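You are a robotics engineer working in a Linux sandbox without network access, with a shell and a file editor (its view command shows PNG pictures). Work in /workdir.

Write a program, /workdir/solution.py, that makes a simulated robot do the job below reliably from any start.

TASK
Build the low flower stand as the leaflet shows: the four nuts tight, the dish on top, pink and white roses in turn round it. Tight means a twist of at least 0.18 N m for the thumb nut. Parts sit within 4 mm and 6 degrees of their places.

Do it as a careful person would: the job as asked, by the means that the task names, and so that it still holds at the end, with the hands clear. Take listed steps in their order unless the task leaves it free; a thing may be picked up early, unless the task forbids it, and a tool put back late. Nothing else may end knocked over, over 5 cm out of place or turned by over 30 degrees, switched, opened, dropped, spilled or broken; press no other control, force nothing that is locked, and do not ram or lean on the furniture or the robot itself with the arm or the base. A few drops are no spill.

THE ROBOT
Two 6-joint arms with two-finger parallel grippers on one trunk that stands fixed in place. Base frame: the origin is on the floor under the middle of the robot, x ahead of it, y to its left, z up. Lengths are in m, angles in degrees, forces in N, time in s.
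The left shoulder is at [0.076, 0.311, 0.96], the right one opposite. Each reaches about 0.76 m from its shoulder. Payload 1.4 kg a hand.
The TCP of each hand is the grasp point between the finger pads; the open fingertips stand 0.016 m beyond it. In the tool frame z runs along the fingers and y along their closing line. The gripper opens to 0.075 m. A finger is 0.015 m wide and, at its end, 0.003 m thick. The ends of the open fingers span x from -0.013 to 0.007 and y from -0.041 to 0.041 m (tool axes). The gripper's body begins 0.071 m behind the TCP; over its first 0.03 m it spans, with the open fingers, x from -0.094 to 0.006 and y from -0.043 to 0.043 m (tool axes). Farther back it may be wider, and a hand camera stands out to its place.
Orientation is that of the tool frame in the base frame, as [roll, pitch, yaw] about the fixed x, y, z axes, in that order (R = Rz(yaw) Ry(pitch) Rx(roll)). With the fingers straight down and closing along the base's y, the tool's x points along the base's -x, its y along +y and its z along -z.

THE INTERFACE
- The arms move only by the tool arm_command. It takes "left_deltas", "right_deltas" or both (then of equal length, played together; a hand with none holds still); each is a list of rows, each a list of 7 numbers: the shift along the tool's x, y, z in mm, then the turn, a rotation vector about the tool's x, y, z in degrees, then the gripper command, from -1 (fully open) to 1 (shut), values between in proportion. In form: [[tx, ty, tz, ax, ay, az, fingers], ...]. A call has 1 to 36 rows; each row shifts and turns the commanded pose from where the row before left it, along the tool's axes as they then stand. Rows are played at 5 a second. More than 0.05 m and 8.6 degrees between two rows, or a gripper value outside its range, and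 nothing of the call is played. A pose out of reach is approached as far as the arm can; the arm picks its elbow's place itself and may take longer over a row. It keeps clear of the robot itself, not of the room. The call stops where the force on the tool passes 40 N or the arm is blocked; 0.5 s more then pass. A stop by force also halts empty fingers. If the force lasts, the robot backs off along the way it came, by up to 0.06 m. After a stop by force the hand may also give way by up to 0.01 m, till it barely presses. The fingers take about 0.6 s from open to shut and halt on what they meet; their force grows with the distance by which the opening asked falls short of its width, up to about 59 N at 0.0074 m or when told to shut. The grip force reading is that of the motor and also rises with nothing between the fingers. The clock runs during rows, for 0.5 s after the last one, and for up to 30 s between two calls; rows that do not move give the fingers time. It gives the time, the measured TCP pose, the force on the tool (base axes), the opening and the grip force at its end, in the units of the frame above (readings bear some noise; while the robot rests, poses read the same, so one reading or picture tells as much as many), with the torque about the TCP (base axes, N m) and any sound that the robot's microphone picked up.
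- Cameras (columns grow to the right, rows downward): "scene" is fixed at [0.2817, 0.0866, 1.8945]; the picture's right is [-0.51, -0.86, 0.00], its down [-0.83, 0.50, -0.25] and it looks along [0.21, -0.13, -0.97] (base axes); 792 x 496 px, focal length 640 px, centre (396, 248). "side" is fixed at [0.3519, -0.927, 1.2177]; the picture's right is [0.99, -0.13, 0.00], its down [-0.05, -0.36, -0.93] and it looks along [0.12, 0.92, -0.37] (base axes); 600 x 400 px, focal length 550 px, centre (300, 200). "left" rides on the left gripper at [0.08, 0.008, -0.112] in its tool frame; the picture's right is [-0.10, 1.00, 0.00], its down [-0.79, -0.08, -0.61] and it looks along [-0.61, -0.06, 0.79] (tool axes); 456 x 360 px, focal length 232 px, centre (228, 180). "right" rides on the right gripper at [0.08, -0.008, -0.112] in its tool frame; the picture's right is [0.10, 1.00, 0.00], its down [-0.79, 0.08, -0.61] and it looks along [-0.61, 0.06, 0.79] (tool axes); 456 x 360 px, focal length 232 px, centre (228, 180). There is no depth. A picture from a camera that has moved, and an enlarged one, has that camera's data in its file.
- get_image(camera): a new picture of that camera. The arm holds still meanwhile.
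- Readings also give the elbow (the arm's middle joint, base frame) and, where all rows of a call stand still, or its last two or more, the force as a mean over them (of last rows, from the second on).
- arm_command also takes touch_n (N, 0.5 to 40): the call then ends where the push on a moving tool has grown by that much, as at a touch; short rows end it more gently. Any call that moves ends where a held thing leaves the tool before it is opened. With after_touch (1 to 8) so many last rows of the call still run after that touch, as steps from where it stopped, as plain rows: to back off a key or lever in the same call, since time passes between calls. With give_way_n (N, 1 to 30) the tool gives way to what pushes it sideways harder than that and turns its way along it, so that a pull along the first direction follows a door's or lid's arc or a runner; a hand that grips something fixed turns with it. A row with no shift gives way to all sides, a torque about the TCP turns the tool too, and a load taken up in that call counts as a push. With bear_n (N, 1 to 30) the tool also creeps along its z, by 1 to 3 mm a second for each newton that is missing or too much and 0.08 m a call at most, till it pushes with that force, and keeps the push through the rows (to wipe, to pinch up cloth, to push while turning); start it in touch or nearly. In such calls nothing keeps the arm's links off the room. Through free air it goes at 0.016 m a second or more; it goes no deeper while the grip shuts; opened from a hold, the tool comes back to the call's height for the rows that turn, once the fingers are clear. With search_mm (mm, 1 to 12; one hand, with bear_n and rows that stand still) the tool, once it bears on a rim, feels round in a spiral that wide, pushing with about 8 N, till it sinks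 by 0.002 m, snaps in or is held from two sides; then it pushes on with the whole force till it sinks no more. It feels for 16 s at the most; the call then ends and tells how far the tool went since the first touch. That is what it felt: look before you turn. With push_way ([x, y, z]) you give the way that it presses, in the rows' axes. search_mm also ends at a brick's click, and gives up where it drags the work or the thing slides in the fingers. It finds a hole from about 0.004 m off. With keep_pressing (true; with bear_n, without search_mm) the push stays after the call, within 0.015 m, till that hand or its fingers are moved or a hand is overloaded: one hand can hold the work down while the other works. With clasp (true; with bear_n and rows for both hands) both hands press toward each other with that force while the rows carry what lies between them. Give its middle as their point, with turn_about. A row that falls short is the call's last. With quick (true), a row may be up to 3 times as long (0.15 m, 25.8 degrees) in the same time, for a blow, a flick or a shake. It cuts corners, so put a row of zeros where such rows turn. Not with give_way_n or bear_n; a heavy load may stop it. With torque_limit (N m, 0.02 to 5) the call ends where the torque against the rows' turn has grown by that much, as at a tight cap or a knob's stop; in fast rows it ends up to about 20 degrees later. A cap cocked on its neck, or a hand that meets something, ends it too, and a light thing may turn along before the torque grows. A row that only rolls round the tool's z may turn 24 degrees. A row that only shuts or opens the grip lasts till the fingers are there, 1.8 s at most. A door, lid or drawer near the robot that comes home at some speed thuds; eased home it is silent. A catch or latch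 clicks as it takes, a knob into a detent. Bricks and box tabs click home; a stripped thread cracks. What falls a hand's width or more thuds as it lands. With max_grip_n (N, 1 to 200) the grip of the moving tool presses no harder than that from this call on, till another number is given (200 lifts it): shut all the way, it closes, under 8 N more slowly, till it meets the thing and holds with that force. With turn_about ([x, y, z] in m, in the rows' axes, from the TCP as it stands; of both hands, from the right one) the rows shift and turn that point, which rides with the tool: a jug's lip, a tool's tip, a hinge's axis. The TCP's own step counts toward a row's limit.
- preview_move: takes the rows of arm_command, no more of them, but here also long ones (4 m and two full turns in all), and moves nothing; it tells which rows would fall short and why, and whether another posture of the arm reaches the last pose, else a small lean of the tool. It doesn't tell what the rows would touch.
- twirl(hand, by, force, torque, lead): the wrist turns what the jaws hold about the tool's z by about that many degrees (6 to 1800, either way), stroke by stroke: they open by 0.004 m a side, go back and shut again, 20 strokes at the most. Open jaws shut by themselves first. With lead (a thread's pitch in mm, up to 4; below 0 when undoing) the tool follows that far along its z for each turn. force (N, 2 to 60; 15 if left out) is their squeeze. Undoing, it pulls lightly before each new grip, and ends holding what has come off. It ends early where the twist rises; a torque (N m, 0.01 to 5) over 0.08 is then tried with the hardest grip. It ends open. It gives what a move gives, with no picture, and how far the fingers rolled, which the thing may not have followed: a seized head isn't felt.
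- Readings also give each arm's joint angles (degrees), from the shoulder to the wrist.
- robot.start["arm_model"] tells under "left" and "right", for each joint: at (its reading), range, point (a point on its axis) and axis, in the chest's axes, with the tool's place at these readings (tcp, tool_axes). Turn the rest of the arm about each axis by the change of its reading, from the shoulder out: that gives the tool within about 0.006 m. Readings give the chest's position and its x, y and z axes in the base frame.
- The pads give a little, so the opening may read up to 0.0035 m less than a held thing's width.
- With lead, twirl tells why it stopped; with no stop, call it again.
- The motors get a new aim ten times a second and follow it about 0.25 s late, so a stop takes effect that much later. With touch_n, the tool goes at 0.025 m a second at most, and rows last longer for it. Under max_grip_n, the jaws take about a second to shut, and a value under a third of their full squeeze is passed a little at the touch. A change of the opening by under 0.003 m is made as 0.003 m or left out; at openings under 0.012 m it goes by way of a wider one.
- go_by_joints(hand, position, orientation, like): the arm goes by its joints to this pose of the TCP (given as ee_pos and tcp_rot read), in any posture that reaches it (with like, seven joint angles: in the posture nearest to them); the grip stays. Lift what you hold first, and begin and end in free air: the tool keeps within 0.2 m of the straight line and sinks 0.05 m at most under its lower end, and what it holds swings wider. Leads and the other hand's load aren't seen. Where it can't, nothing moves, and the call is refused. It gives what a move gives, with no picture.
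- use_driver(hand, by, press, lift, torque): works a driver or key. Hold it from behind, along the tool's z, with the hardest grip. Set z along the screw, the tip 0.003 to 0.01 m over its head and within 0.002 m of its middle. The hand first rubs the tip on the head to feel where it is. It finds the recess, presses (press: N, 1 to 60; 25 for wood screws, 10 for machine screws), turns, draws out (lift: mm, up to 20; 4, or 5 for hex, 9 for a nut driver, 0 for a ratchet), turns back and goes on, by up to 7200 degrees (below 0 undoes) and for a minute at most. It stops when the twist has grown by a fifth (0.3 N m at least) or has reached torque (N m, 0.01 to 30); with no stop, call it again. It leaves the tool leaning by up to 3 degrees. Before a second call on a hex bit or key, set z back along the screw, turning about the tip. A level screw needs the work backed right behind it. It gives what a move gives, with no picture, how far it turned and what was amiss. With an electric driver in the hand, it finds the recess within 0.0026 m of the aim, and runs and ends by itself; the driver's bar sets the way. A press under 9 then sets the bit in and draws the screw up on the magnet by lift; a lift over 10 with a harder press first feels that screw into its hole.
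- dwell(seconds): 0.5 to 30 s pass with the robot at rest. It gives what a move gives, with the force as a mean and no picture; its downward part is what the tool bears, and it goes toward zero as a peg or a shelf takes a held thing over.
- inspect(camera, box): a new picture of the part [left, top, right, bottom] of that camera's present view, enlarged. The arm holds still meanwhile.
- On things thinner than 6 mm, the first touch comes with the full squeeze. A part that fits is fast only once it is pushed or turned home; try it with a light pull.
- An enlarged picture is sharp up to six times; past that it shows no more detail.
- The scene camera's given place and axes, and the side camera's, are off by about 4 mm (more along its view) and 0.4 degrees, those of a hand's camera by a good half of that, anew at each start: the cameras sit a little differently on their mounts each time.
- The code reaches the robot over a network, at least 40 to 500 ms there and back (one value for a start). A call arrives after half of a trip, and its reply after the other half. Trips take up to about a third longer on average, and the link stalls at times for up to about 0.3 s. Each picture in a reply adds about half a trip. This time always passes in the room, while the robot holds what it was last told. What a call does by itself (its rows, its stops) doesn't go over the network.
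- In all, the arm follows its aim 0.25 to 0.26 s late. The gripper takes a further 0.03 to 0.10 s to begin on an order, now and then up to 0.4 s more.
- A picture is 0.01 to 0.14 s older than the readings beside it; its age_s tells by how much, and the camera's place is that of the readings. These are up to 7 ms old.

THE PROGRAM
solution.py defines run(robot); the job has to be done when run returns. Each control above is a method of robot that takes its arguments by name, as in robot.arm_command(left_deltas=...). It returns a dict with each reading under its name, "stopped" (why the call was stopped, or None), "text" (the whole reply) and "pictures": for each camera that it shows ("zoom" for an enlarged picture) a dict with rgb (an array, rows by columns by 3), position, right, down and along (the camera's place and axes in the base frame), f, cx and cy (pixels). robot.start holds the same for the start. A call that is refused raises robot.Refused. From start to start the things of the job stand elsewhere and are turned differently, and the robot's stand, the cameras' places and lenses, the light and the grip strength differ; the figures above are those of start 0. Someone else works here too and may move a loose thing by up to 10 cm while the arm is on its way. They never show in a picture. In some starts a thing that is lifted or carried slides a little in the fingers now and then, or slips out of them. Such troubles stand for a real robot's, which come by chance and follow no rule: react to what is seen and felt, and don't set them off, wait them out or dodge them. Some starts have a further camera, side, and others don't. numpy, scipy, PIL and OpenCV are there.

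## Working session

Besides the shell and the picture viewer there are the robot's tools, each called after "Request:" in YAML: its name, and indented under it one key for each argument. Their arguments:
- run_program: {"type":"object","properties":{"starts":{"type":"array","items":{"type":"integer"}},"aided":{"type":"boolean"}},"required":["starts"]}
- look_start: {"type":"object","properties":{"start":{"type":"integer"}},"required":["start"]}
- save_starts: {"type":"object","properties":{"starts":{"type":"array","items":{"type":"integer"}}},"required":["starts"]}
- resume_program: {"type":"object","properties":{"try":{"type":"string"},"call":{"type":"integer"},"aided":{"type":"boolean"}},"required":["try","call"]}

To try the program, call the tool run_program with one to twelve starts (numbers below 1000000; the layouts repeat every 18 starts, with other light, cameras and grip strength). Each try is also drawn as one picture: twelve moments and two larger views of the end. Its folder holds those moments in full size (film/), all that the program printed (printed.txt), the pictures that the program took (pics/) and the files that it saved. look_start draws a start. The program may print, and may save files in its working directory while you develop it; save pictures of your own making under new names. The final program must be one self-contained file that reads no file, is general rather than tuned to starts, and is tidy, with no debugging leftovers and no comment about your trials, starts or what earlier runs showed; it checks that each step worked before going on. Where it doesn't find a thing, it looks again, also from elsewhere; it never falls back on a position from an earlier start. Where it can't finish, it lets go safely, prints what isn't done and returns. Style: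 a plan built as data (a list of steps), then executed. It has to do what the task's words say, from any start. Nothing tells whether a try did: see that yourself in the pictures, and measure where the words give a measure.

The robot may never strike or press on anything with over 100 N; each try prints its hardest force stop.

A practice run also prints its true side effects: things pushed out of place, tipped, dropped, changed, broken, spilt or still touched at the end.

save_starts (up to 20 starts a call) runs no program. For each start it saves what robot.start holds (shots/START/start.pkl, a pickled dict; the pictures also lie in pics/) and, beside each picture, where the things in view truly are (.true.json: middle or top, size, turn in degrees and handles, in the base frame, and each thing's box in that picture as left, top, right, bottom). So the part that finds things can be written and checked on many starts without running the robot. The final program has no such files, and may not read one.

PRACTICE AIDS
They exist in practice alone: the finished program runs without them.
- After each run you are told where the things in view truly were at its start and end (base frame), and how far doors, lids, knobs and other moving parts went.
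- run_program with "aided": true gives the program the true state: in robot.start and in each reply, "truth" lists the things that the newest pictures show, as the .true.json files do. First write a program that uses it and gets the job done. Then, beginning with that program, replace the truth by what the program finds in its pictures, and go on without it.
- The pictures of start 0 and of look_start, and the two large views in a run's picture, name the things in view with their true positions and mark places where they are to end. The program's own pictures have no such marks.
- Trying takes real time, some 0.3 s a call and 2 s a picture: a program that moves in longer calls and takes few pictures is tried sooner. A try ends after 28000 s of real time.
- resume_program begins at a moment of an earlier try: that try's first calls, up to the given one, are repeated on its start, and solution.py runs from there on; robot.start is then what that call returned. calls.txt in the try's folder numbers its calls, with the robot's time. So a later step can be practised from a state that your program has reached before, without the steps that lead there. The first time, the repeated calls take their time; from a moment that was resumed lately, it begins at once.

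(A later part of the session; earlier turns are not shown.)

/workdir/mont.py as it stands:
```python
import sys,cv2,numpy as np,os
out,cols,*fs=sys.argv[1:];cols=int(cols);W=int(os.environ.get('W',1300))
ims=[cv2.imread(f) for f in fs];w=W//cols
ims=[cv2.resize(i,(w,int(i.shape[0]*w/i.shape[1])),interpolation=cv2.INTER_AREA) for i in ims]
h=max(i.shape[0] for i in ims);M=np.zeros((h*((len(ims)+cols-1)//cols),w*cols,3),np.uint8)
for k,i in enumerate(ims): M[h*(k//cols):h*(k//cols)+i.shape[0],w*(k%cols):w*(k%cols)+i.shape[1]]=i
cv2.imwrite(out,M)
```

```bash
cd /workdir; ls runs/043_start59 | head -80; cat dev/arm.py
```

```text
calls.txt
ck0.pkl
ck1561.pkl
ck28.pkl
ck433.pkl
ck435.pkl
ck473.pkl
ck520.pkl
ck560.pkl
ck607.pkl
d001_fingers.jpg
d002_fingers.jpg
d003_survey.jpg
d004_look.jpg
d005_look.jpg
d006_look.jpg
d007_look.jpg
d008_look.jpg
d009_look.jpg
d010_look.jpg
d011_identify.jpg
d012_look.jpg
d013_look.jpg
d014_look.jpg
d015_look.jpg
d016_look.jpg
d017_look.jpg
d018_look.jpg
d019_look.jpg
d020_look.jpg
d021_look.jpg
d022_look.jpg
d023_look.jpg
d024_look.jpg
d025_look.jpg
d026_look.jpg
d027_look.jpg
d028_look.jpg
d029_look.jpg
d030_look.jpg
d031_look.jpg
d032_look.jpg
d033_identify.jpg
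d034_identify.jpg
d035_identify.jpg
d036_identify.jpg
d037_look.jpg
d038_look.jpg
d039_look.jpg
d040_look.jpg
d041_look.jpg
d042_look.jpg
d043_look.jpg
d044_look.jpg
d045_look.jpg
d046_look.jpg
d047_look.jpg
d048_look.jpg
d049_identify.jpg
d050_identify.jpg
d051_identify.jpg
d052_identify.jpg
d053_look.jpg
d054_look.jpg
d055_look.jpg
d056_look.jpg
d057_look.jpg
d058_look.jpg
d059_look.jpg
d060_look.jpg
d061_look.jpg
d062_look.jpg
d063_look.jpg
d064_look.jpg
d065_look.jpg
d066_look.jpg
d067_identify.jpg
d068_identify.jpg
d069_identify.jpg
d070_identify.jpg


# ---------------------------------------------------------------- an arm

STIFFNESS = np.array([75.0, 75.0, 75.0, 10.0, 10.0, 10.0])
FRICTION = np.array([0.25, 0.8, 0.6, 0.65, 0.35, 0.45]) * DEG
SHIVER = FRICTION * [1, 1, -1, 1, -1, 1]
LINK_WEIGHTS = [14.0, 10.0, 4.5, 4.0, 6.0]
WIDE = 75 * MM
WANDER = doubt(1.0, 0.15)


class Trouble(Exception):
    """A step did not work."""


class Arm:
    """Moves one arm, and learns from pictures how far its hand lies from where the motors put it."""

    def __init__(self, robot, side):
        self.robot, self.side, self.sign = robot, side, 1 if side == "left" else -1
        self.chain = Chain(robot.start["arm_model"][side], np.array(robot.start["chest position"]))
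        # joint offsets, sag of three joints for each N m, shift of the shoulder, wander of the hand
        self.errors = np.zeros(18)
        self.doubt = block_diag(np.diag(np.array([0.7, 1, 1, 2.5, 2, 2.5, 0.08, 0.15, 0.4]) * DEG) ** 2,
                                np.eye(3) * (7 * MM) ** 2, WANDER)
        self.hand = Body(side + " hand", None, np.eye(4), margin=1 * MM)
        self.links = Body(side + " arm", None, np.eye(4), margin=8 * MM)
        self.bodies = [self.hand, self.links]
        self.held, self.grip, self.load, self.slide, self.empty = None, None, 0.0, 0.0, 0.0
        self.trim, self.q, self.fingers, self.reply = np.zeros(6), None, -1.0, None
        self.note(robot.start)
        mount = inv(self.reading) @ camera_pose(robot.start["pictures"][side])
        self.camera = Body(side, None, self.hand.T @ mount, self.hand)
        self.rest = hand(self.sign * 50 * DEG, 70 * DEG, (0.27, self.sign * 0.54, 1.1))
        self.aim, self.in_step, self.rows = self.q, False, []
        self.draw_links()

    def note(self, reply):
        """Take in the readings of a reply."""
        self.reading = pose(Rotation.from_euler("xyz", reply[self.side + "_tcp_rot"], degrees=True).as_matrix(),
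                            reply[self.side + "_ee_pos"])
        q = self.chain.angles(self.reading)
        keep = np.ones(18)
        keep[12:] = 0.97 * math.exp(-norm(q - self.q) / 0.3) if self.q is not None else 0
        self.errors *= keep
        self.doubt *= np.outer(keep, keep)
        self.doubt[12:, 12:] += (1 - keep[-1] ** 2) * WANDER
        self.q, self.opening = q, reply[self.side + "_opening"]
        self.wrench = np.concatenate([reply[self.side + "_contact_force"], reply[self.side + "_ft_torque"]])
        self.hand.shape, self.hand.T = gripper_shape(round(self.opening / MM)), self.pose_at(q)

    def balls(self, q):
        """Middles and radii of balls that cover the links and the camera, in the base frame."""
        (_, shoulder, elbow, pitch, wrist, _, tcp), axes, R = self.chain.frames(q + self.errors[:6])
        eye, strut = self.camera.seat[:3, 3] - 12 * MM * self.camera.seat[:3, 2], np.array([-0.02, 0, -0.121])
        rows = [(shoulder + s * (elbow - shoulder), 0.05) for s in (0.2, 0.4, 0.6, 0.8, 1)]
        rows += [(elbow + s * (pitch - elbow), 0.05) for s in (0.2, 0.4, 0.6, 0.8, 1)]
        rows += [(wrist, 0.04), (wrist + 0.06 * axes[4], 0.045), (wrist + 0.045 * R[:, 2], 0.04), (tcp + R @ eye, 0.016)]
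        rows += [(tcp + R @ (strut + s * (eye - strut)), 0.008) for s in np.linspace(0, 0.85, 7)]
        return np.array([p for p, _ in rows]) + self.errors[9:12], np.array([r for _, r in rows])

    def draw_links(self):
        self.links.shape = Shape()
        for middle, radius in zip(*self.balls(self.q)):
            self.links.shape.ball(middle, radius)

    def burden(self, q):
        """The torques that gravity puts on the shoulder, elbow and wrist."""
        points, axes, _ = self.chain.frames(q)
        middles = np.vstack([(points[1:4] + points[2:5]) / 2, points[4], (points[5] + points[6]) / 2, points[6]])
        weights = np.array(LINK_WEIGHTS + [self.load])
        return np.array([weights[j - 1:] @ (middles[j - 1:] - points[j]) @ np.cross(axes[j], UP) for j in (1, 2, 3)])

    def pose_at(self, q):
        """Where the hand truly is when the motors read q."""
        q = q + self.errors[:6] + np.pad(self.errors[6:9] * self.burden(q), (1, 2))
        return nudged(shifted(self.chain.tool(q), self.errors[9:12]), self.errors[12:])

    def solve(self, T):
        """The readings at which the hand truly is at T."""
        q = self.chain.angles(nudged(shifted(T, -self.errors[9:12]), -self.errors[12:])) - self.errors[:6]
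        return q - np.pad(self.errors[6:9] * self.burden(q), (1, 2))

    def sway(self):
        """How the hand's pose changes with the errors."""
        J = self.chain.jacobian(self.q + self.errors[:6])
        return np.hstack([J, J[:, 1:4] * self.burden(self.q), np.eye(6)[:, :3], np.eye(6)])

    def hand_doubt(self):
        return self.sway() @ self.doubt @ self.sway().T

    def learn(self):
        """Take over the pose and the doubt that a fit has given the hand."""
        before = self.hand_doubt()
        gain = self.doubt @ self.sway().T @ np.linalg.inv(before)
        self.errors += gain @ twist_to(self.pose_at(self.q), self.hand.T)
        self.doubt -= gain @ (before - self.hand.doubt) @ gain.T
        self.doubt[12:, 12:] += doubt(0.3, 0.06)
        self.hand.T = self.pose_at(self.q)
        self.draw_links()

    def offset(self, q, force=(0, 0, 0)):
        """How far past q the motors must aim to bear the load and to push with that force."""
        return self.trim + self.chain.jacobian(q)[:3].T @ (self.load * UP + force) / STIFFNESS

    def bear(self, steps, point, dither=1.0, **options):
        """Go through (hand pose, force) steps, pushing at a point of the tool frame and shivering against the friction."""
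        aims = []
        for i, (T, force) in enumerate(steps):
            q = self.solve(T)
            J = self.chain.jacobian(q, apply(self.chain.tool(q), point))
            aims.append(q + self.offset(q) + 1.1 * J[:3].T @ force / STIFFNESS + (-1) ** i * dither * SHIVER)
        return self.play(aims, **options)

    def play(self, aims, later=False, **options):
        """Send the motors through these aims, now or with the next ones. Returns why they were stopped, if they were."""
        here = self.chain.tool(self.aim)
        for aim in np.clip(aims, *(self.chain.limits + [1 * DEG, -1 * DEG]).T):
            steps = twist_to(here, self.chain.tool(aim))
            n = int(max(norm(steps[:3]) / 0.046, norm(steps[3:]) / (8.1 * DEG)) / (3 if options.get("quick") else 1)) + 1
            for k in range(1, n + 1):
                there = self.chain.tool(self.aim + (aim - self.aim) * k / n)
                step, here = inv(here) @ there, there
                self.rows.append([*(step[:3, 3] / MM).round(6).tolist(), *(rotvec(step[:3, :3]) / DEG).round(6).tolist(), self.fingers])
            self.aim = aim
        while self.rows and not later:
            rows, self.rows = self.rows[:36], self.rows[36:]
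            self.reply = self.robot.arm_command(**{self.side + "_deltas": rows}, **options)
            self.note(self.reply)
            self.draw_links()
            stop = self.reply["stopped"] or next((key for key in self.reply if "out of reach" in key), None)
            if stop:
                self.aim, self.in_step, self.rows = self.q, False, []
            if self.held and (self.opening < self.empty or "left the tool" in str(stop)):
                part, self.rows = self.held, []
                self.release(None)
                part.lost = True
                raise Trouble(f"the {part.name} has slipped out of the fingers")
            if stop:
                return stop
        return None

    def get_in_step(self, anyway=False):
        """Rows are relative, so the motors' aim is set anew to a known one after a stop, and now and then."""
        if anyway or not self.in_step:
            aim = self.q + self.offset(self.q)
            T = self.chain.tool(aim)
            with contextlib.suppress(self.robot.Refused):
                self.note(self.robot.go_by_joints(hand=self.side, position=T[:3, 3].tolist(), orientation=Rotation.from_matrix(
                    T[:3, :3]).as_euler("xyz", degrees=True).tolist()))
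                self.aim, self.in_step = aim, True

    def follow(self, path, pace=0.03, force=(0, 0, 0), **options):
        """Go along joint poses, easing in and out, at up to pace m a row and ahead of the friction."""
        path = np.array(path)
        tools = [self.chain.tool(q) for q in path]
        steps = np.array([twist_to(a, b) for a, b in zip(tools, tools[1:])])
        lengths = np.cumsum(np.concatenate([[0], np.hypot(norm(steps[:, :3]), 0.25 * norm(steps[:, 3:])) + 1e-9]))
        n = int(1.25 * lengths[-1] / pace) + 2
        s = np.linspace(0, 1, n + 1)
        s = (s - 0.09 * np.sin(2 * math.pi * s)) * lengths[-1]
        qs = np.column_stack([np.interp(s, lengths, path[:, j]) for j in range(6)])
        ahead = FRICTION * np.tanh(np.diff(qs, axis=0) * min(n, 6) / (0.25 * DEG))
        return self.play([q + self.offset(q, force) + lead for q, lead in zip(qs[1:], ahead)], **options)

    def line(self, start, end):
        steps = twist_to(start, end)
        n = int(norm(steps[:3]) / 0.01 + norm(steps[3:]) / 0.05) + 2
        return [self.solve(nudged(start, s * steps)) for s in np.linspace(0, 1, n)]

    def glide(self, T, pace=0.008, **options):
        return self.follow(self.line(self.hand.T, T), pace, **options)

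    def shiver(self, q, force=(0, 0, 0), size=1.6, rows=10):
        """Come to rest at q by a dying shiver, which leaves no joint stuck far from its aim."""
        aim = q + self.offset(q, force)
        return self.play([aim + (-1) ** i * a * SHIVER for i, a in enumerate(np.linspace(size, 0.3, rows))] + [aim])

    def settle(self, T, within=1.0 * MM, tries=4, centre=np.eye(4)):
        """Bring the hand to T in free air."""
        q = self.solve(T)
        for attempt in range(tries):
            miss = twist_to(self.hand.T @ centre, T @ centre)
            LOG('   settle', miss / U)
            if math.hypot(norm(miss[:2]), 0.3 * miss[2]) < within and norm(miss[3:]) < 0.7 * DEG:
                break
            if attempt and norm(miss[:3]) > 5 * MM:
                self.trim = np.zeros(6)
                self.get_in_step(anyway=True)
            self.shiver(q)
            self.learn_trim(q)

    def learn_trim(self, q):
        self.trim = np.clip(self.trim + 0.5 * (q - self.q), -2 * FRICTION, 2 * FRICTION)

    def open_to(self, opening, later=False):
        self.get_in_step()
        self.fingers = float(np.clip(1 - 2 * opening / WIDE, -1, 1))
        self.play([self.aim], later)

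    def shut(self, force):
        """Shut the fingers, and wait till they press."""
        self.fingers, aim = 1.0, self.q + self.offset(self.q)
        for _ in range(4):
            self.play([aim] * 3, max_grip_n=force)
            if self.reply[self.side + "_gripper_force"] > force / 2:
                break

    def carry(self, part, grip):
        """Take on a gripped part. The fingers are asked to close no farther than its squeeze needs."""
        part.ride(self.hand)
        asked = self.opening - max(3.5, grip.squeeze / 8) * MM if self.opening > 20 * MM else 0
        self.fingers, self.empty = 1 - 2 * asked / WIDE, max(self.opening - 4 * MM, asked + 0.7 * MM)
        self.held, self.grip, self.load, self.slide = part, grip, grip.weight, grip.slide * MM

    def release(self, holder):
        self.held.ride(holder)
        self.held, self.load = None, 0.0
```

```bash
cd /workdir; W=1700 python mont.py /tmp/m.jpg 3 runs/043_start59/d010_look.jpg runs/043_start59/d011_identify.jpg runs/043_start59/d012_look.jpg runs/043_start59/d013_look.jpg; sed -n 80,130p runs/043_start59/log.txt | cut -c1-220
```

```text
[71 159] shut 0.0112 51.0 [-0.61 -0.27 -1.5  -0.24  0.56  0.03]
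[72 166] lifted 0.0112 50.8
[73 167] route right 0.04 0 [30. 16.]
[74 175] watch -0.59 2.15
[74 175] route left 0 0 [30. 30.]
[75 176] route left 0 0 [30. 30.]
[77 184] lock left 428 365 [ 0.99 -0.06  1.49 -0.21 -0.07  0.23]
[77 184]   stand 173 168 [ 0.12 -0.01 -0.05  0.01 -0.02 -0.04]
[77 184] slide -11.5 -11.5 0.85
[79 187] lock left 398 340 [ 1.01 -0.01  1.69 -0.22 -0.08  0.2 ]
[79 187]   stand 149 145 [ 0.11 -0.19 -0.1   0.   -0.02 -0.02]
[79 187] slide -13.0 -13.0 0.79
[79 187] SLID -0.0115
[80 191] watch 1.81 2.03
[81 191] lock left 585 540 [ 1.16 -0.79  1.52 -0.26 -0.16  0.2 ]
[81 191]   stand 349 341 [-0.01 -0.02 -0.06 -0.01 -0.01 -0.  ]
[81 191] slide 0.0 0.0 0.46
[83 191] lock right 90 87 [ 0.53 -0.1   1.04 -0.02 -0.14  0.09]
[83 191]   stand 90 87 [-0.04 -0.01 -0.03  0.   -0.05  0.06]
[83 191] lock left 387 328 [ 0.62 -0.65  1.81 -0.25 -0.18  0.27]
[83 191]   stand 151 150 [ 0.18 -0.07 -0.21 -0.03 -0.   -0.02]
[83 191]   hold post [0.89] [0. 0. 0. 0. 0. 0.]
[83 191] look [('post', [(75, 67), (90, 84)], array([-2.95, -0.05, -1.02, -0.05,  1.27,  2.28]))]
[84 198]    settle [ 2.02  1.55  4.99  0.6  -0.59  0.12]
[85 201]    settle [ 2.05  0.68  4.77  0.49 -0.53  0.05]
[87 205]    settle [ 2.1   1.99  5.2   0.35 -0.34  0.  ]
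[91 209] lock right 97 94 [-0.91  0.45  1.05 -0.08 -0.04  0.11]
[91 209]   stand 96 93 [-0.17  0.01  0.02 -0.02 -0.06  0.06]
[91 209] lock left 370 312 [ 0.08 -0.38  0.67 -0.01 -0.05 -0.07]
[91 209]   stand 132 131 [ 0.12 -0.22 -0.17 -0.01 -0.01 -0.  ]
[91 209]   hold post [0.92] [0. 0. 0. 0. 0. 0.]
[91 209] look [('post', [(59, 56), (88, 84)], array([ 0.24,  0.1 ,  0.01,  0.03, -0.02,  0.21]))]
[91 209] hover [ 2.97  1.7   4.46  0.41 -0.6  -0.36] [ 0.06 -0.14 -0.08 -0.14 -0.07  0.04]
[91 209]    settle [ 2.97  1.7   4.46  0.41 -0.6  -0.36]
[92 214]    settle [ 1.19  0.33  2.07 -0.01 -0.03 -0.02]
[94 214] lock right 105 101 [ 0.27 -0.86  0.42 -0.01 -0.05  0.04]
[94 214]   stand 105 101 [ 0.03 -0.03 -0.02  0.01 -0.01  0.04]
[94 214] lock left 392 333 [-0.03 -0.21  0.33  0.04 -0.01 -0.01]
[94 214]   stand 145 143 [ 0.08 -0.11 -0.1  -0.01 -0.01 -0.01]
[94 214]   hold post [0.88] [0. 0. 0. 0. 0. 0.]
[94 214] look [('post', [(68, 58), (92, 87)], array([ 0.04, -0.01, -0.07,  0.03,  0.08, -0.15]))]
[94 214] hover [ 0.89  1.2   1.68 -0.02 -0.05  0.09] [ 0.05 -0.17 -0.32  0.1  -0.07  0.04]
[95 222] entered [-1.64  0.2  -7.39  0.31  0.57  0.29]
[96 227] sunk [-0.36 -1.04 10.38 -0.73  0.08 -0.08]
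[99 229] lock right 128 126 [ 0.49 -0.87  0.96  0.   -0.03  0.14]
[99 229]   stand 123 121 [-0.09 -0.    0.02 -0.   -0.02  0.01]
[99 229] lock left 336 283 [ 0.24 -0.17  0.51  0.01  0.   -0.08]
[99 229]   stand 129 128 [ 0.08 -0.16 -0.12 -0.02 -0.    0.01]
[99 229]   hold post [0.77] [0. 0. 0. 0. 0. 0.]
[99 229] look [('post', [(42, 25), (57, 56)], array([ 0.2 ,  0.04, -0.  ,  0.08,  0.09, -0.54]))]
[99 229] sits post [ 0.22 -0.01 13.01 -0.63  0.27 -0.59]
```

View /tmp/m.jpg

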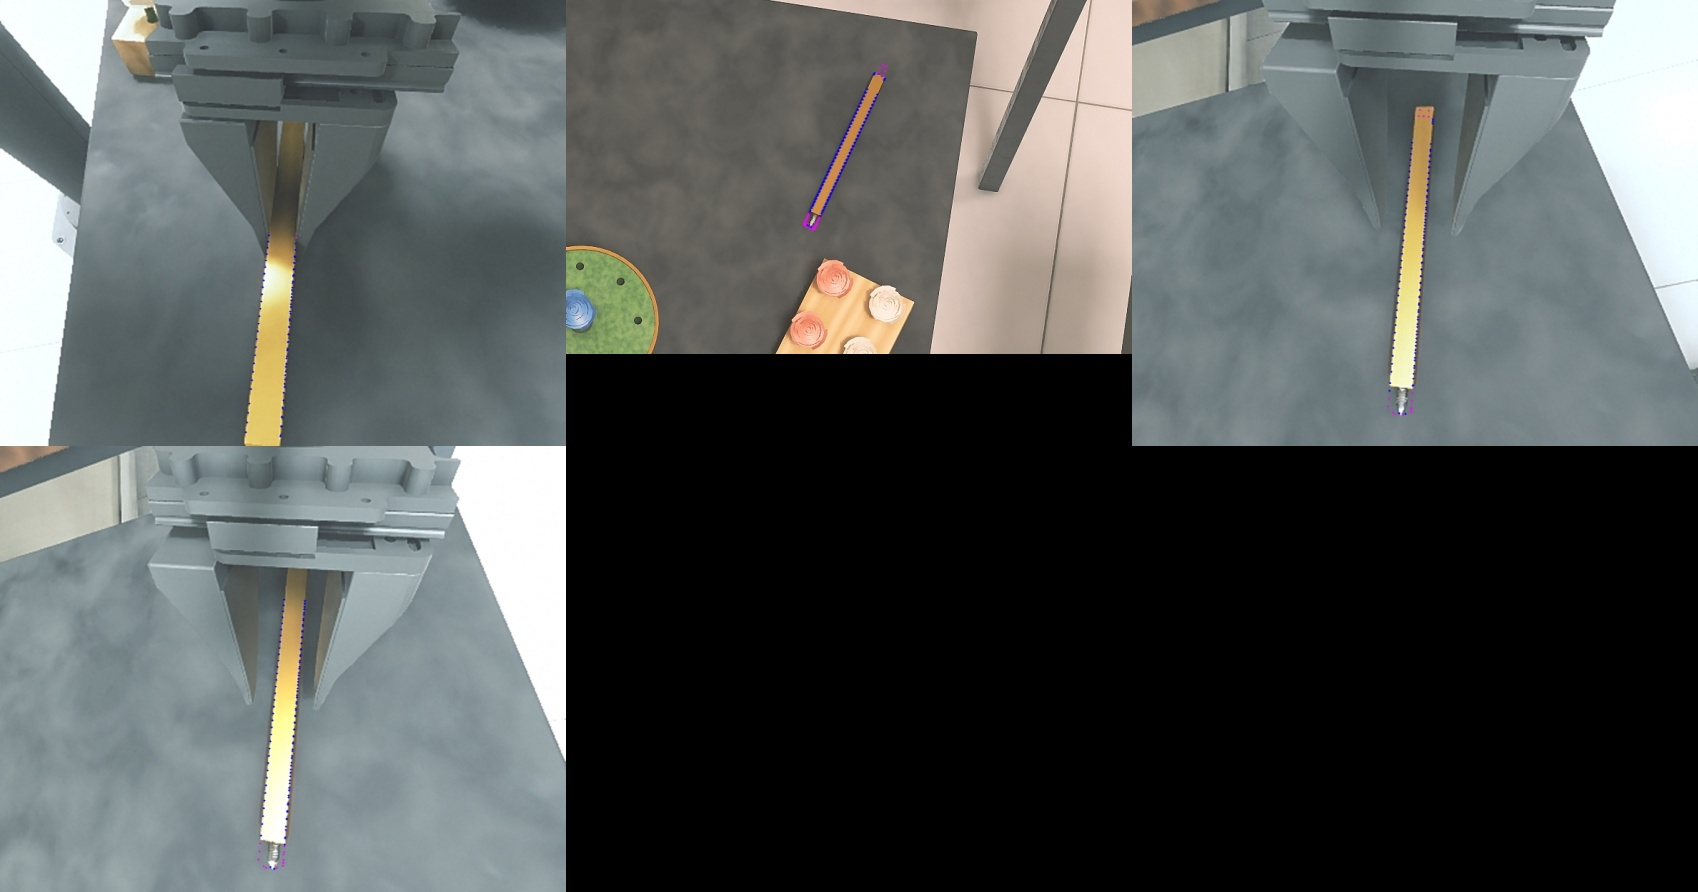

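```bash
cd /workdir; sed -n 215,354p dev/vis.py; cat /tmp/w3.py
```

```text
                seen[seen] = ~body.shape.hides(apply(back, points[seen]), apply(back, self.camera.p), body.margin)
        return seen

    def outline(self, body, bodies, spacing=6.0):
        """The visible edge points of a body and their directions, in the body's frame."""
        eye = apply(inv(body.T), self.camera.p)
        points, ways = body.shape.edges(eye, spacing * max(norm(eye), 0.1) / self.f)
        keep = norm(np.cross(ways, unit(points - eye))) > 0.15
        keep[keep] = self.shows(apply(body.T, points[keep]), bodies)
        return points[keep], ways[keep]

    def trace(self, body, points, ways):
        """Pixels and edge normals of such points, and how a shift of each point moves its edge."""
        R = self.camera.T[:3, :3]
        world = apply(body.T, points)
        c = (world - self.camera.p) @ R
        flat = c[:, :2] / c[:, 2:]
        d = ways @ body.T[:3, :3].T @ R
        along = unit(d[:, :2] - flat * d[:, 2:])
        normals = along[:, ::-1] * [1, -1]
        slope = np.column_stack([normals, -(normals * flat).sum(1)]) * (self.f / c[:, 2:]) @ R.T
        return self.centre + self.f * flat, normals, world, slope

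    def find_edges(self, pixels, normals, reach):
        """For each pixel, how far along its normal the likeliest edge lies, and how sure that is."""
        offsets = np.arange(-int(2 * reach) - 3, int(2 * reach) + 4) * 1.0
        sideways = np.array([-1.5, 0, 1.5])[None, None, :, None] * (normals[:, ::-1] * [1, -1])[:, None, None]
        profile = self.colours(pixels[:, None, None] + offsets[None, :, None, None] * normals[:, None, None]
                               + sideways).mean(2)
        steep = norm(profile[:, 2:] - profile[:, :-2]) / 2
        before, here, after = steep[:, :-2], steep[:, 1:-1], steep[:, 2:]
        where = offsets[2:-2] + 0.5 * (before - after) / np.minimum(before - 2 * here + after, -1e-6)
        sure = here ** 2 / (here ** 2 + 6.0 ** 2) * ((here >= before) & (here > after) & (here > 2.5))
        best = np.argmax(sure * np.exp(-0.5 * (where / reach) ** 2) * (1 + here / 100), 1)
        rows = np.arange(len(pixels))
        return np.where(sure[rows, best] > 0, where[rows, best], 99.0), sure[rows, best]

    def edge_maps(self):
        """For twelve directions, how much each pixel looks like an edge with that normal."""
        if self.maps is None:
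            dx, dy = (cv2.Sobel(self.smooth, cv2.CV_32F, *d, scale=1 / 8) for d in ((1, 0), (0, 1)))
            xx, xy, yy = (dx * dx).sum(2), (dx * dy).sum(2), (dy * dy).sum(2)
            self.maps = []
            for k in range(12):
                c, s = math.cos(k * math.pi / 12), math.sin(k * math.pi / 12)
                power = np.maximum(c * c * xx + 2 * c * s * xy + s * s * yy, 0)
                fits = power / (power + 8.0 ** 2) * (power / (xx + yy + 1e-3)) ** 3
                fits = cv2.GaussianBlur(fits, (0, 0), 0.8) - 0.7 * cv2.GaussianBlur(fits, (0, 0), 4.0)
                self.maps.append(np.pad(fits, PAD))
        return self.maps

    def best_shift(self, pixels, normals, reach):
        """The shift of up to reach pixels that lays these edges best on the picture's, and its score."""
        reach = int(min(reach, PAD - 20))
        maps = self.edge_maps()
        bins = np.round(np.arctan2(normals[:, 1], normals[:, 0]) * 12 / math.pi).astype(int) % 12
        score = np.zeros((2 * reach + 1, 2 * reach + 1), np.float32)
        corners = np.clip(np.round(pixels), -19, self.size + 18).astype(int) + PAD - reach
        for k, (x, y) in zip(bins, corners):
            score += maps[k][y:y + 2 * reach + 1, x:x + 2 * reach + 1]
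        y, x = np.mgrid[-reach:reach + 1, -reach:reach + 1]
        score *= 1 - 0.15 * (x ** 2 + y ** 2) / reach ** 2
        best = np.unravel_index(np.argmax(score), score.shape)
        return np.array([x[best], y[best]], float), float(score[best])


def doubt(shift, turn, height=None, lean=None):
    """The covariance of a pose in base axes, from standard deviations in mm and degrees."""
    height, lean = shift if height is None else height, turn if lean is None else lean
    return np.diag([shift * MM, shift * MM, height * MM, lean * DEG, lean * DEG, turn * DEG]) ** 2


def fit(views, targets, bodies, free, reaches=(4, 3, 2, 1.5, 1.2, 1.0), first=None):
    """Move the free bodies till the targets' edges lie on those in the views.

    free maps each to the doubt of its first seat. Returns, for each view and target, how many
    edge points are in sight and how many of them were found.
    """
    slots = {body: slice(6 * i, 6 * i + 6) for i, body in enumerate(free)}
    first = first or {body: body.seat for body in free}
    trust = block_diag(*[np.linalg.inv(covariance) for covariance in free.values()])
    for turn, reach in enumerate(reaches):
        if turn % 2 == 0:
            outlines = {(v, b): v.outline(b, bodies) for v in views for b in targets}
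        matches = []
        for (view, body), (points, ways) in outlines.items():
            if len(points):
                pixels, normals, _, _ = view.trace(body, points, ways)
                offsets, sure = view.find_edges(pixels, normals, reach)
                matches.append((view, body, points, ways, pixels + offsets[:, None] * normals, sure))
        for _ in range(2):
            H = trust.copy()
            g = trust @ np.concatenate([twist_to(body.T, body.T @ inv(body.seat) @ first[body]) for body in free])
            counts = {}
            for view, body, points, ways, found, sure in matches:
                pixels, normals, world, slope = view.trace(body, points, ways)
                error = ((found - pixels) * normals).sum(1)
                weight = sure / (1 + (error / (0.5 * reach)) ** 2) ** 2 / 0.7 ** 2
                A = np.zeros((len(points), len(trust)))
                for movers, sign in ((body.lineage(), 1), (view.camera.lineage(), -1)):
                    for mover in filter(slots.get, movers):
                        A[:, slots[mover]] += sign * np.hstack([slope, np.cross(world - mover.p, slope)])
                H += A.T @ (A * weight[:, None])
                g += A.T @ (weight * error)
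                counts[view, body] = (len(points), int(((np.abs(error) < 1.0) & (sure > 0.2)).sum()))
            step = np.linalg.solve(H, g)
            for body, slot in slots.items():
                body.T = nudged(body.T, step[slot])
    covariance = np.linalg.inv(H)
    for body, slot in slots.items():
        body.doubt = covariance[slot, slot]
    return counts


def seek(view, mover, covariance, targets, bodies, reach, guesses=None, tries=1):
    """Move one body till the targets lie on their edges, which may be up to reach pixels from a guess."""
    first, centre, found = mover.seat, mover.p, []
    outlines = [(b, *view.outline(b, bodies, 5.0)) for b in targets]
    if sum(len(points) for _, points, _ in outlines) < 8:
        return 0, 0
    for mover.T in guesses or [mover.T]:
        traces = [view.trace(*outline) for outline in outlines]
        pixels, normals, world = (np.vstack([t[i] for t in traces]) for i in range(3))
        shift, score = view.best_shift(pixels, normals, reach)
        point, sign = world.mean(0), -1 if mover in view.camera.lineage() else 1
        slopes = (view.project(point + MM * np.eye(3)) - view.project(point)).T / MM
        A = sign * np.hstack([slopes, np.cross(point - centre, slopes)])
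        found.append((score, nudged(mover.T, covariance @ A.T @ np.linalg.solve(A @ covariance @ A.T + np.eye(2), shift))))
    results = []
    for _, mover.T in sorted(found, key=lambda f: -f[0])[:tries]:
        counts = fit([view], targets, bodies, {mover: covariance}, (3, 2.5, 2, 1.5, 1.2, 1), {mover: first})
        results.append((tally(counts), mover.seat, mover.doubt))
    count, mover.seat, mover.doubt = max(results, key=lambda r: r[0][1])
    return count


def tally(counts, view=None, body=None):
    """Edge points in sight and edge points found, of one view or body or of all."""
    rows = [n for (v, b), n in counts.items() if view in (None, v) and body in (None, b)]
    return sum(n[0] for n in rows), sum(n[1] for n in rows)
exec(open('/tmp/w1.py').read())
import re,ast
def pic(f):
    j=json.load(open(f[:-4]+'.json'));j['rgb']=cv2.imread(f)[:,:,::-1].copy();return j
class Rec(Fake):
    def setup(s,d,lo,hi):
        fs=[f for n,f in sorted((int(os.path.basename(f).split('_')[0]),f) for f in glob.glob(d+'/pics/*.png')) if n]
        cs=[int(l.split()[0]) for l in open(d+'/calls.txt') if 'inspect' in l or 'get_image' in l];assert len(cs)==len(fs),(len(cs),len(fs));fs=list(zip(cs,fs))
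        s.scene=pic(min((c,f) for c,f in fs if c>lo and 'scene' in f)[1]);s.c0=min(c for c,f in fs if c>lo and 'scene' in f)
        s.zooms=[p for p in (pic(f) for c,f in fs if s.c0<c<hi and 'zoom' in f) if norm(np.array(p['position'])-s.scene['position'])<.01]
    def get_image(s,camera): return dict(pictures={camera:s.scene})
    def inspect(s,camera,box):
        sc=s.scene;l,t,r,b=box;k=792/(r-l)
        M=np.float32([[k,0,-(l-.5)*k-.5],[0,k,-(t-.5)*k-.5]])
        out=cv2.warpAffine(sc['rgb'],M,(792,496),flags=cv2.INTER_CUBIC)
        z=dict(sc,f=sc['f']*k,cx=(sc['cx']-l)*k,cy=(sc['cy']-t)*k)
        for p in sorted(s.zooms,key=lambda p:p['f']):
            m=z['f']/p['f'];M=np.float32([[m,0,z['cx']-.5-m*(p['cx']-.5)],[0,m,z['cy']-.5-m*(p['cy']-.5)]])
            w=cv2.warpAffine(p['rgb'],M,(792,496),flags=cv2.INTER_LINEAR);ok=cv2.warpAffine(np.ones(p['rgb'].shape[:2],np.float32),M,(792,496))>.999
            out[ok]=w[ok]
        z['rgb']=out;return dict(pictures={'zoom':z})
Room.look_round=lambda *a:();Room.park_both=lambda s:0
for d in sys.argv[1:]:
    d,*only=d.split(':');D='/workdir/runs/'+d;L=open(D+'/log.txt').read().split('\n');call=lambda l:int(l[1:].split()[0])
    for i,l in enumerate(L):
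        if 'DROP' not in l or (only and only[0] not in l): continue
        name=l.split()[3];ck=call(next(x for x in L[i::-1] if 'CHECKPOINT' in x));c=call(l)
        op=next(x for x in L[i::-1] if ' option ' in x or ' fetch ' in x);p=np.array(re.search(r'\] (?:option|fetch) .*?\[(.*?)\]',op).group(1).split(),float)
        tr=ast.literal_eval(next(x for x in L[i:] if 'TRUTH' in x).split('TRUTH')[1]);tr=[x for x in tr if name!='rose' or (abs(x[2]-.776)>.0015 and abs(x[2]-.979)>.002)]
        rec=Rec(start(0));w=restore(rec,d,ck);room=w.room
        rec.setup(D,ck,ck+1);room.earlier=room.view(room.scene).smooth
        rec.setup(D,c+2,c+45)
        part=min(room.named(name),key=lambda t:norm(t.p-p));part.ride(None);part.lost=True;part.T=shifted(part.T,np.array(ast.literal_eval(l[l.rindex('['):]))-part.p)
        for a in room.arms: a.q=a.solve(a.rest);a.hand.T=a.pose_at(a.q);a.draw_links()
        if name=='rose' and not hasattr(part,'slot'): continue
        LOG('EVENT',d,c,name);t=time.time();Room.back_in_rack=lambda s,r:False
        room.search(room.view(room.scene),part)
        mid=apply(part.T,part.shape.bounds[0]);e=min([norm(mid-x) for x in tr],default=9)
        print(d,c,name,'LOST' if part.lost else 'found' if e<.02 else 'WRONG',mid.round(3).tolist(),round(lean_of(part.T)/DEG),tr,round(time.time()-t),[x.split('scene')[1].split(']')[0] for x in open('log.txt').read().split('EVENT')[-1].split('\n') if 'SEARCH' in x],flush=True)
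```

```bash
cd /workdir; cat dev/dbg.py | head -95; grep -l "SEARCH post" runs/*/log.txt; cat /tmp/w1.py
```

```text
def overlay(view, targets, bodies, scale=1, flip=False):
    im = cv2.resize(view.rgb.astype(np.uint8), None, fx=scale, fy=scale, interpolation=cv2.INTER_CUBIC)[:, :, ::-1].copy()
    for b in targets:
        P, W = view.outline(b, bodies)
        if not len(P): continue
        px, n, _, _ = view.trace(b, P, W)
        off, sure = view.find_edges(px, n, 1.0)
        for u, o, s in zip(px, off, sure):
            c = (255, 0, 0) if abs(o) < 1 and s > .2 else (255, 0, 255)
            cv2.circle(im, tuple(int(v) for v in ((u + .5) * scale - .5) * 16), 16, c, -1, cv2.LINE_AA, 4)
    return im[::-1, ::-1] if flip else im
def montage(ims, cols, name):
    h = max(i.shape[0] for i in ims); w = max(i.shape[1] for i in ims)
    W = np.zeros((h * ((len(ims) + cols - 1) // cols), w * cols, 3), np.uint8)
    for k, i in enumerate(ims): W[h * (k // cols):h * (k // cols) + i.shape[0], w * (k % cols):w * (k % cols) + i.shape[1]] = i
    cv2.imwrite(name, W)
import pickle, time
np.set_printoptions(precision=2, suppress=True, linewidth=220)
U = np.array([MM] * 3 + [DEG] * 3)
_log = []; _n = [0]; CALLS = [0]; CLOCK = [0]
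def WALL(): LOG('wall', time.strftime('%H:%M:%S'), time.process_time())
def LOG(*a):
    if not _log: _log.append(open('log.txt', 'w'))
    print('[%d %.0f]' % (CALLS[0], CLOCK[0]), *a, file=_log[0], flush=True)
def SHOW(name, views, targets, bodies=None):
    _n[0] += 1
    if not SHOWING[0]: return
    ims = [overlay(v, targets, targets if bodies is None else bodies, 2 if v.size[0] < 500 else 1, v.size[0] < 500) for v in views]
    montage(ims, min(len(ims), 2 if len(ims) < 5 else 3), 'd%03d_%s.jpg' % (_n[0], name))
class Counted:
    def __init__(s, r): s._r = r; s.start = r.start; s.Refused = r.Refused
    def __getattr__(s, k):
        if k.startswith('_'): raise AttributeError(k)
        def f(**kw):
            CALLS[0] += 1
            r = getattr(s._r, k)(**kw)
            if k in ('inspect', 'get_image'): TAPE.append({n: dict(p, rgb=cv2.imencode('.png', np.asarray(p['rgb']))[1]) for n, p in r['pictures'].items()})
            CLOCK[0] = r.get('clock', CLOCK[0])
            extra = {a: b for a, b in r.items() if not a.startswith(('left_', 'right_', 'chest', 'clock', 'text', 'pictures', 'stopped', 'truth')) and 'allow a turn' not in a and 'times; it' not in a and a != 'taken' and a != 'stops so far'}
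            if r.get('stops so far', 0) != STOPS[0] and 'clock' in r: STOPS[0] = r.get('stops so far', 0); LOG('  text', k, r['text'][:300])
            if r.get('stopped') or extra: LOG('  !!', k, r.get('stopped'), extra)
            return r
        return f
KEEP = []; STOPS = [0]; SHOWING = [1]
def keep(name, view, room):
    KEEP.append(dict(name=name, rgb=view.rgb.astype(np.uint8), f=view.f, cx=view.centre[0] + .5, cy=view.centre[1] + .5, cam=view.camera.T, things=[(t.name, t.T) for t in room.things], hands=[(a.hand.T, a.opening) for a in room.arms]))
    pickle.dump(KEEP, open('keep.pkl', 'wb'))
    cv2.imwrite('k%03d_%s.png' % (len(KEEP), name), view.rgb.astype(np.uint8)[::-1, ::-1, ::-1] if view.size[0] < 500 else view.rgb.astype(np.uint8)[:, :, ::-1])
import io
OWN = ('Builder', 'Work', 'Room', 'Arm', 'Body', 'View', 'Chain', 'Shape', 'Counted')
class _P(pickle.Pickler):
    def persistent_id(s, o):
        if type(o).__name__ in ('Counted', 'Fake', 'Dropper'): return 'ROBOT'
        if type(o).__name__ == 'Shape':
            for n, sh in SHAPES.items():
                if sh is o: return 'shape:' + n
        return o.__name__ if isinstance(o, type) and o.__name__ in OWN else None
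    def reducer_override(s, o):
        if type(o).__name__ == 'Grip': return (eval, (repr(o),))
        if type(o).__name__ in OWN:
            d = {k: v for k, v in o.__dict__.items() if k not in ('views', 'reply', 'surface')}
            if d.get('earlier') is not None: d['earlier'] = d['earlier'].astype(np.uint8)
            if type(o).__name__ == 'View': d.update(rgb=None, smooth=None, maps=None)
            return (object.__new__, (type(o),), d)
        return NotImplemented
def dumps(o):
    f = io.BytesIO(); _P(f).dump(o); return f.getvalue()
def loads(b, robot):
    class Un(pickle.Unpickler):
        def persistent_load(s, n): return robot if n == 'ROBOT' else SHAPES[n[6:]] if n.startswith('shape:') else globals()[n]
    return Un(io.BytesIO(b)).load()
def checkpoint(w, note=''):
    open('ck%d.pkl' % CALLS[0], 'wb').write(dumps(w)); LOG('CHECKPOINT', note)
def restore(robot, run, call):
    import glob
    CALLS[0] = call
    return loads(open(glob.glob('/workdir/runs/%s*/ck%d.pkl' % (run, call))[0], 'rb').read(), robot)
TAPE = []
def taped(f):
    def g(*a, **k):
        e = a[0].earlier; a[0].earlier = None; state = dumps((a, k)); a[0].earlier = e; TAPE.clear()
        try: return f(*a, **k)
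        finally: pickle.dump((f.__name__, state, list(TAPE)), open('lk%d.pkl' % CALLS[0], 'wb'))
    return g
Room.look = taped(Room.look); Room.slide_of = taped(Room.slide_of)
class Stop(Exception): pass
def go(w,steps,finish=True):
    for name,*step in steps:
        checkpoint(w,name);t=CLOCK[0]
        if w.do(*step): LOG('DONE',name,round(CLOCK[0]-t))
        else:
            LOG('FAILED',name);print('FAILED',name);checkpoint(w,'failed');break
    for t in w.room.things: t.lost=False
    if finish: w.do(Builder.clear_away)
    checkpoint(w,'end');WALL()
runs/029_start41/log.txt
runs/029_start42/log.txt
runs/029_start43/log.txt
runs/029_start44/log.txt
runs/029_start45/log.txt
runs/029_start46/log.txt
runs/029_start47/log.txt
runs/029_start48/log.txt
runs/029_start49/log.txt
runs/029_start50/log.txt
runs/029_start52/log.txt
runs/033_start59/log.txt
runs/039_start70/log.txt
runs/041_start65/log.txt
runs/041_start67/log.txt
runs/041_start73/log.txt
runs/041_start74/log.txt
runs/041_start76/log.txt
runs/043_start59/log.txt
exec(open('/workdir/dev/off.py').read())
_d="/tmp/o3_%d"%os.getpid() if os.environ.get("PAR") else "/tmp/o3";os.makedirs(_d,exist_ok=True);os.chdir(_d)
def load(run,call):
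    w=restore(Fake(start(0)),run,call);return w
def why(w,part,grip,azs=AZIMUTHS):
    room=w.room
    for arm in room.arms:
        rows=[]
        for tilt in grip.tilts:
            for az in azs:
                H=part.T@hold(grip,az,tilt)
                lee=min(arm.chain.leeway(arm.solve(X)) for X in (H,backed(H,.05),shifted(H,UP*.03)))
                if lee<0: continue
                qs=[arm.solve(X) for X in (H,backed(H,.02),backed(H,.05))]
                gaps={t.name:room.clearance(arm,qs,grip.opening*MM,[x for x in room.things if x is not t]+room.other(arm).bodies,False,slack=True).min() for t in room.things if t is not part and norm(t.p-part.p)<.3}
                tab=room.clearance(arm,qs,grip.opening*MM,room.things+room.other(arm).bodies,False,slack=True).min()
                k=min(gaps,key=gaps.get)
                rows.append((round(gaps[k]/MM,1),'table' if tab<=gaps[k]+1e-9 else k,tilt,az,round(lee/DEG),round(math.acos(-H[2,2])/DEG),round(w.ease(arm,part,H,grip.opening),2)))
        print(arm.side,len(rows),sorted(rows,reverse=True)[:6])
```

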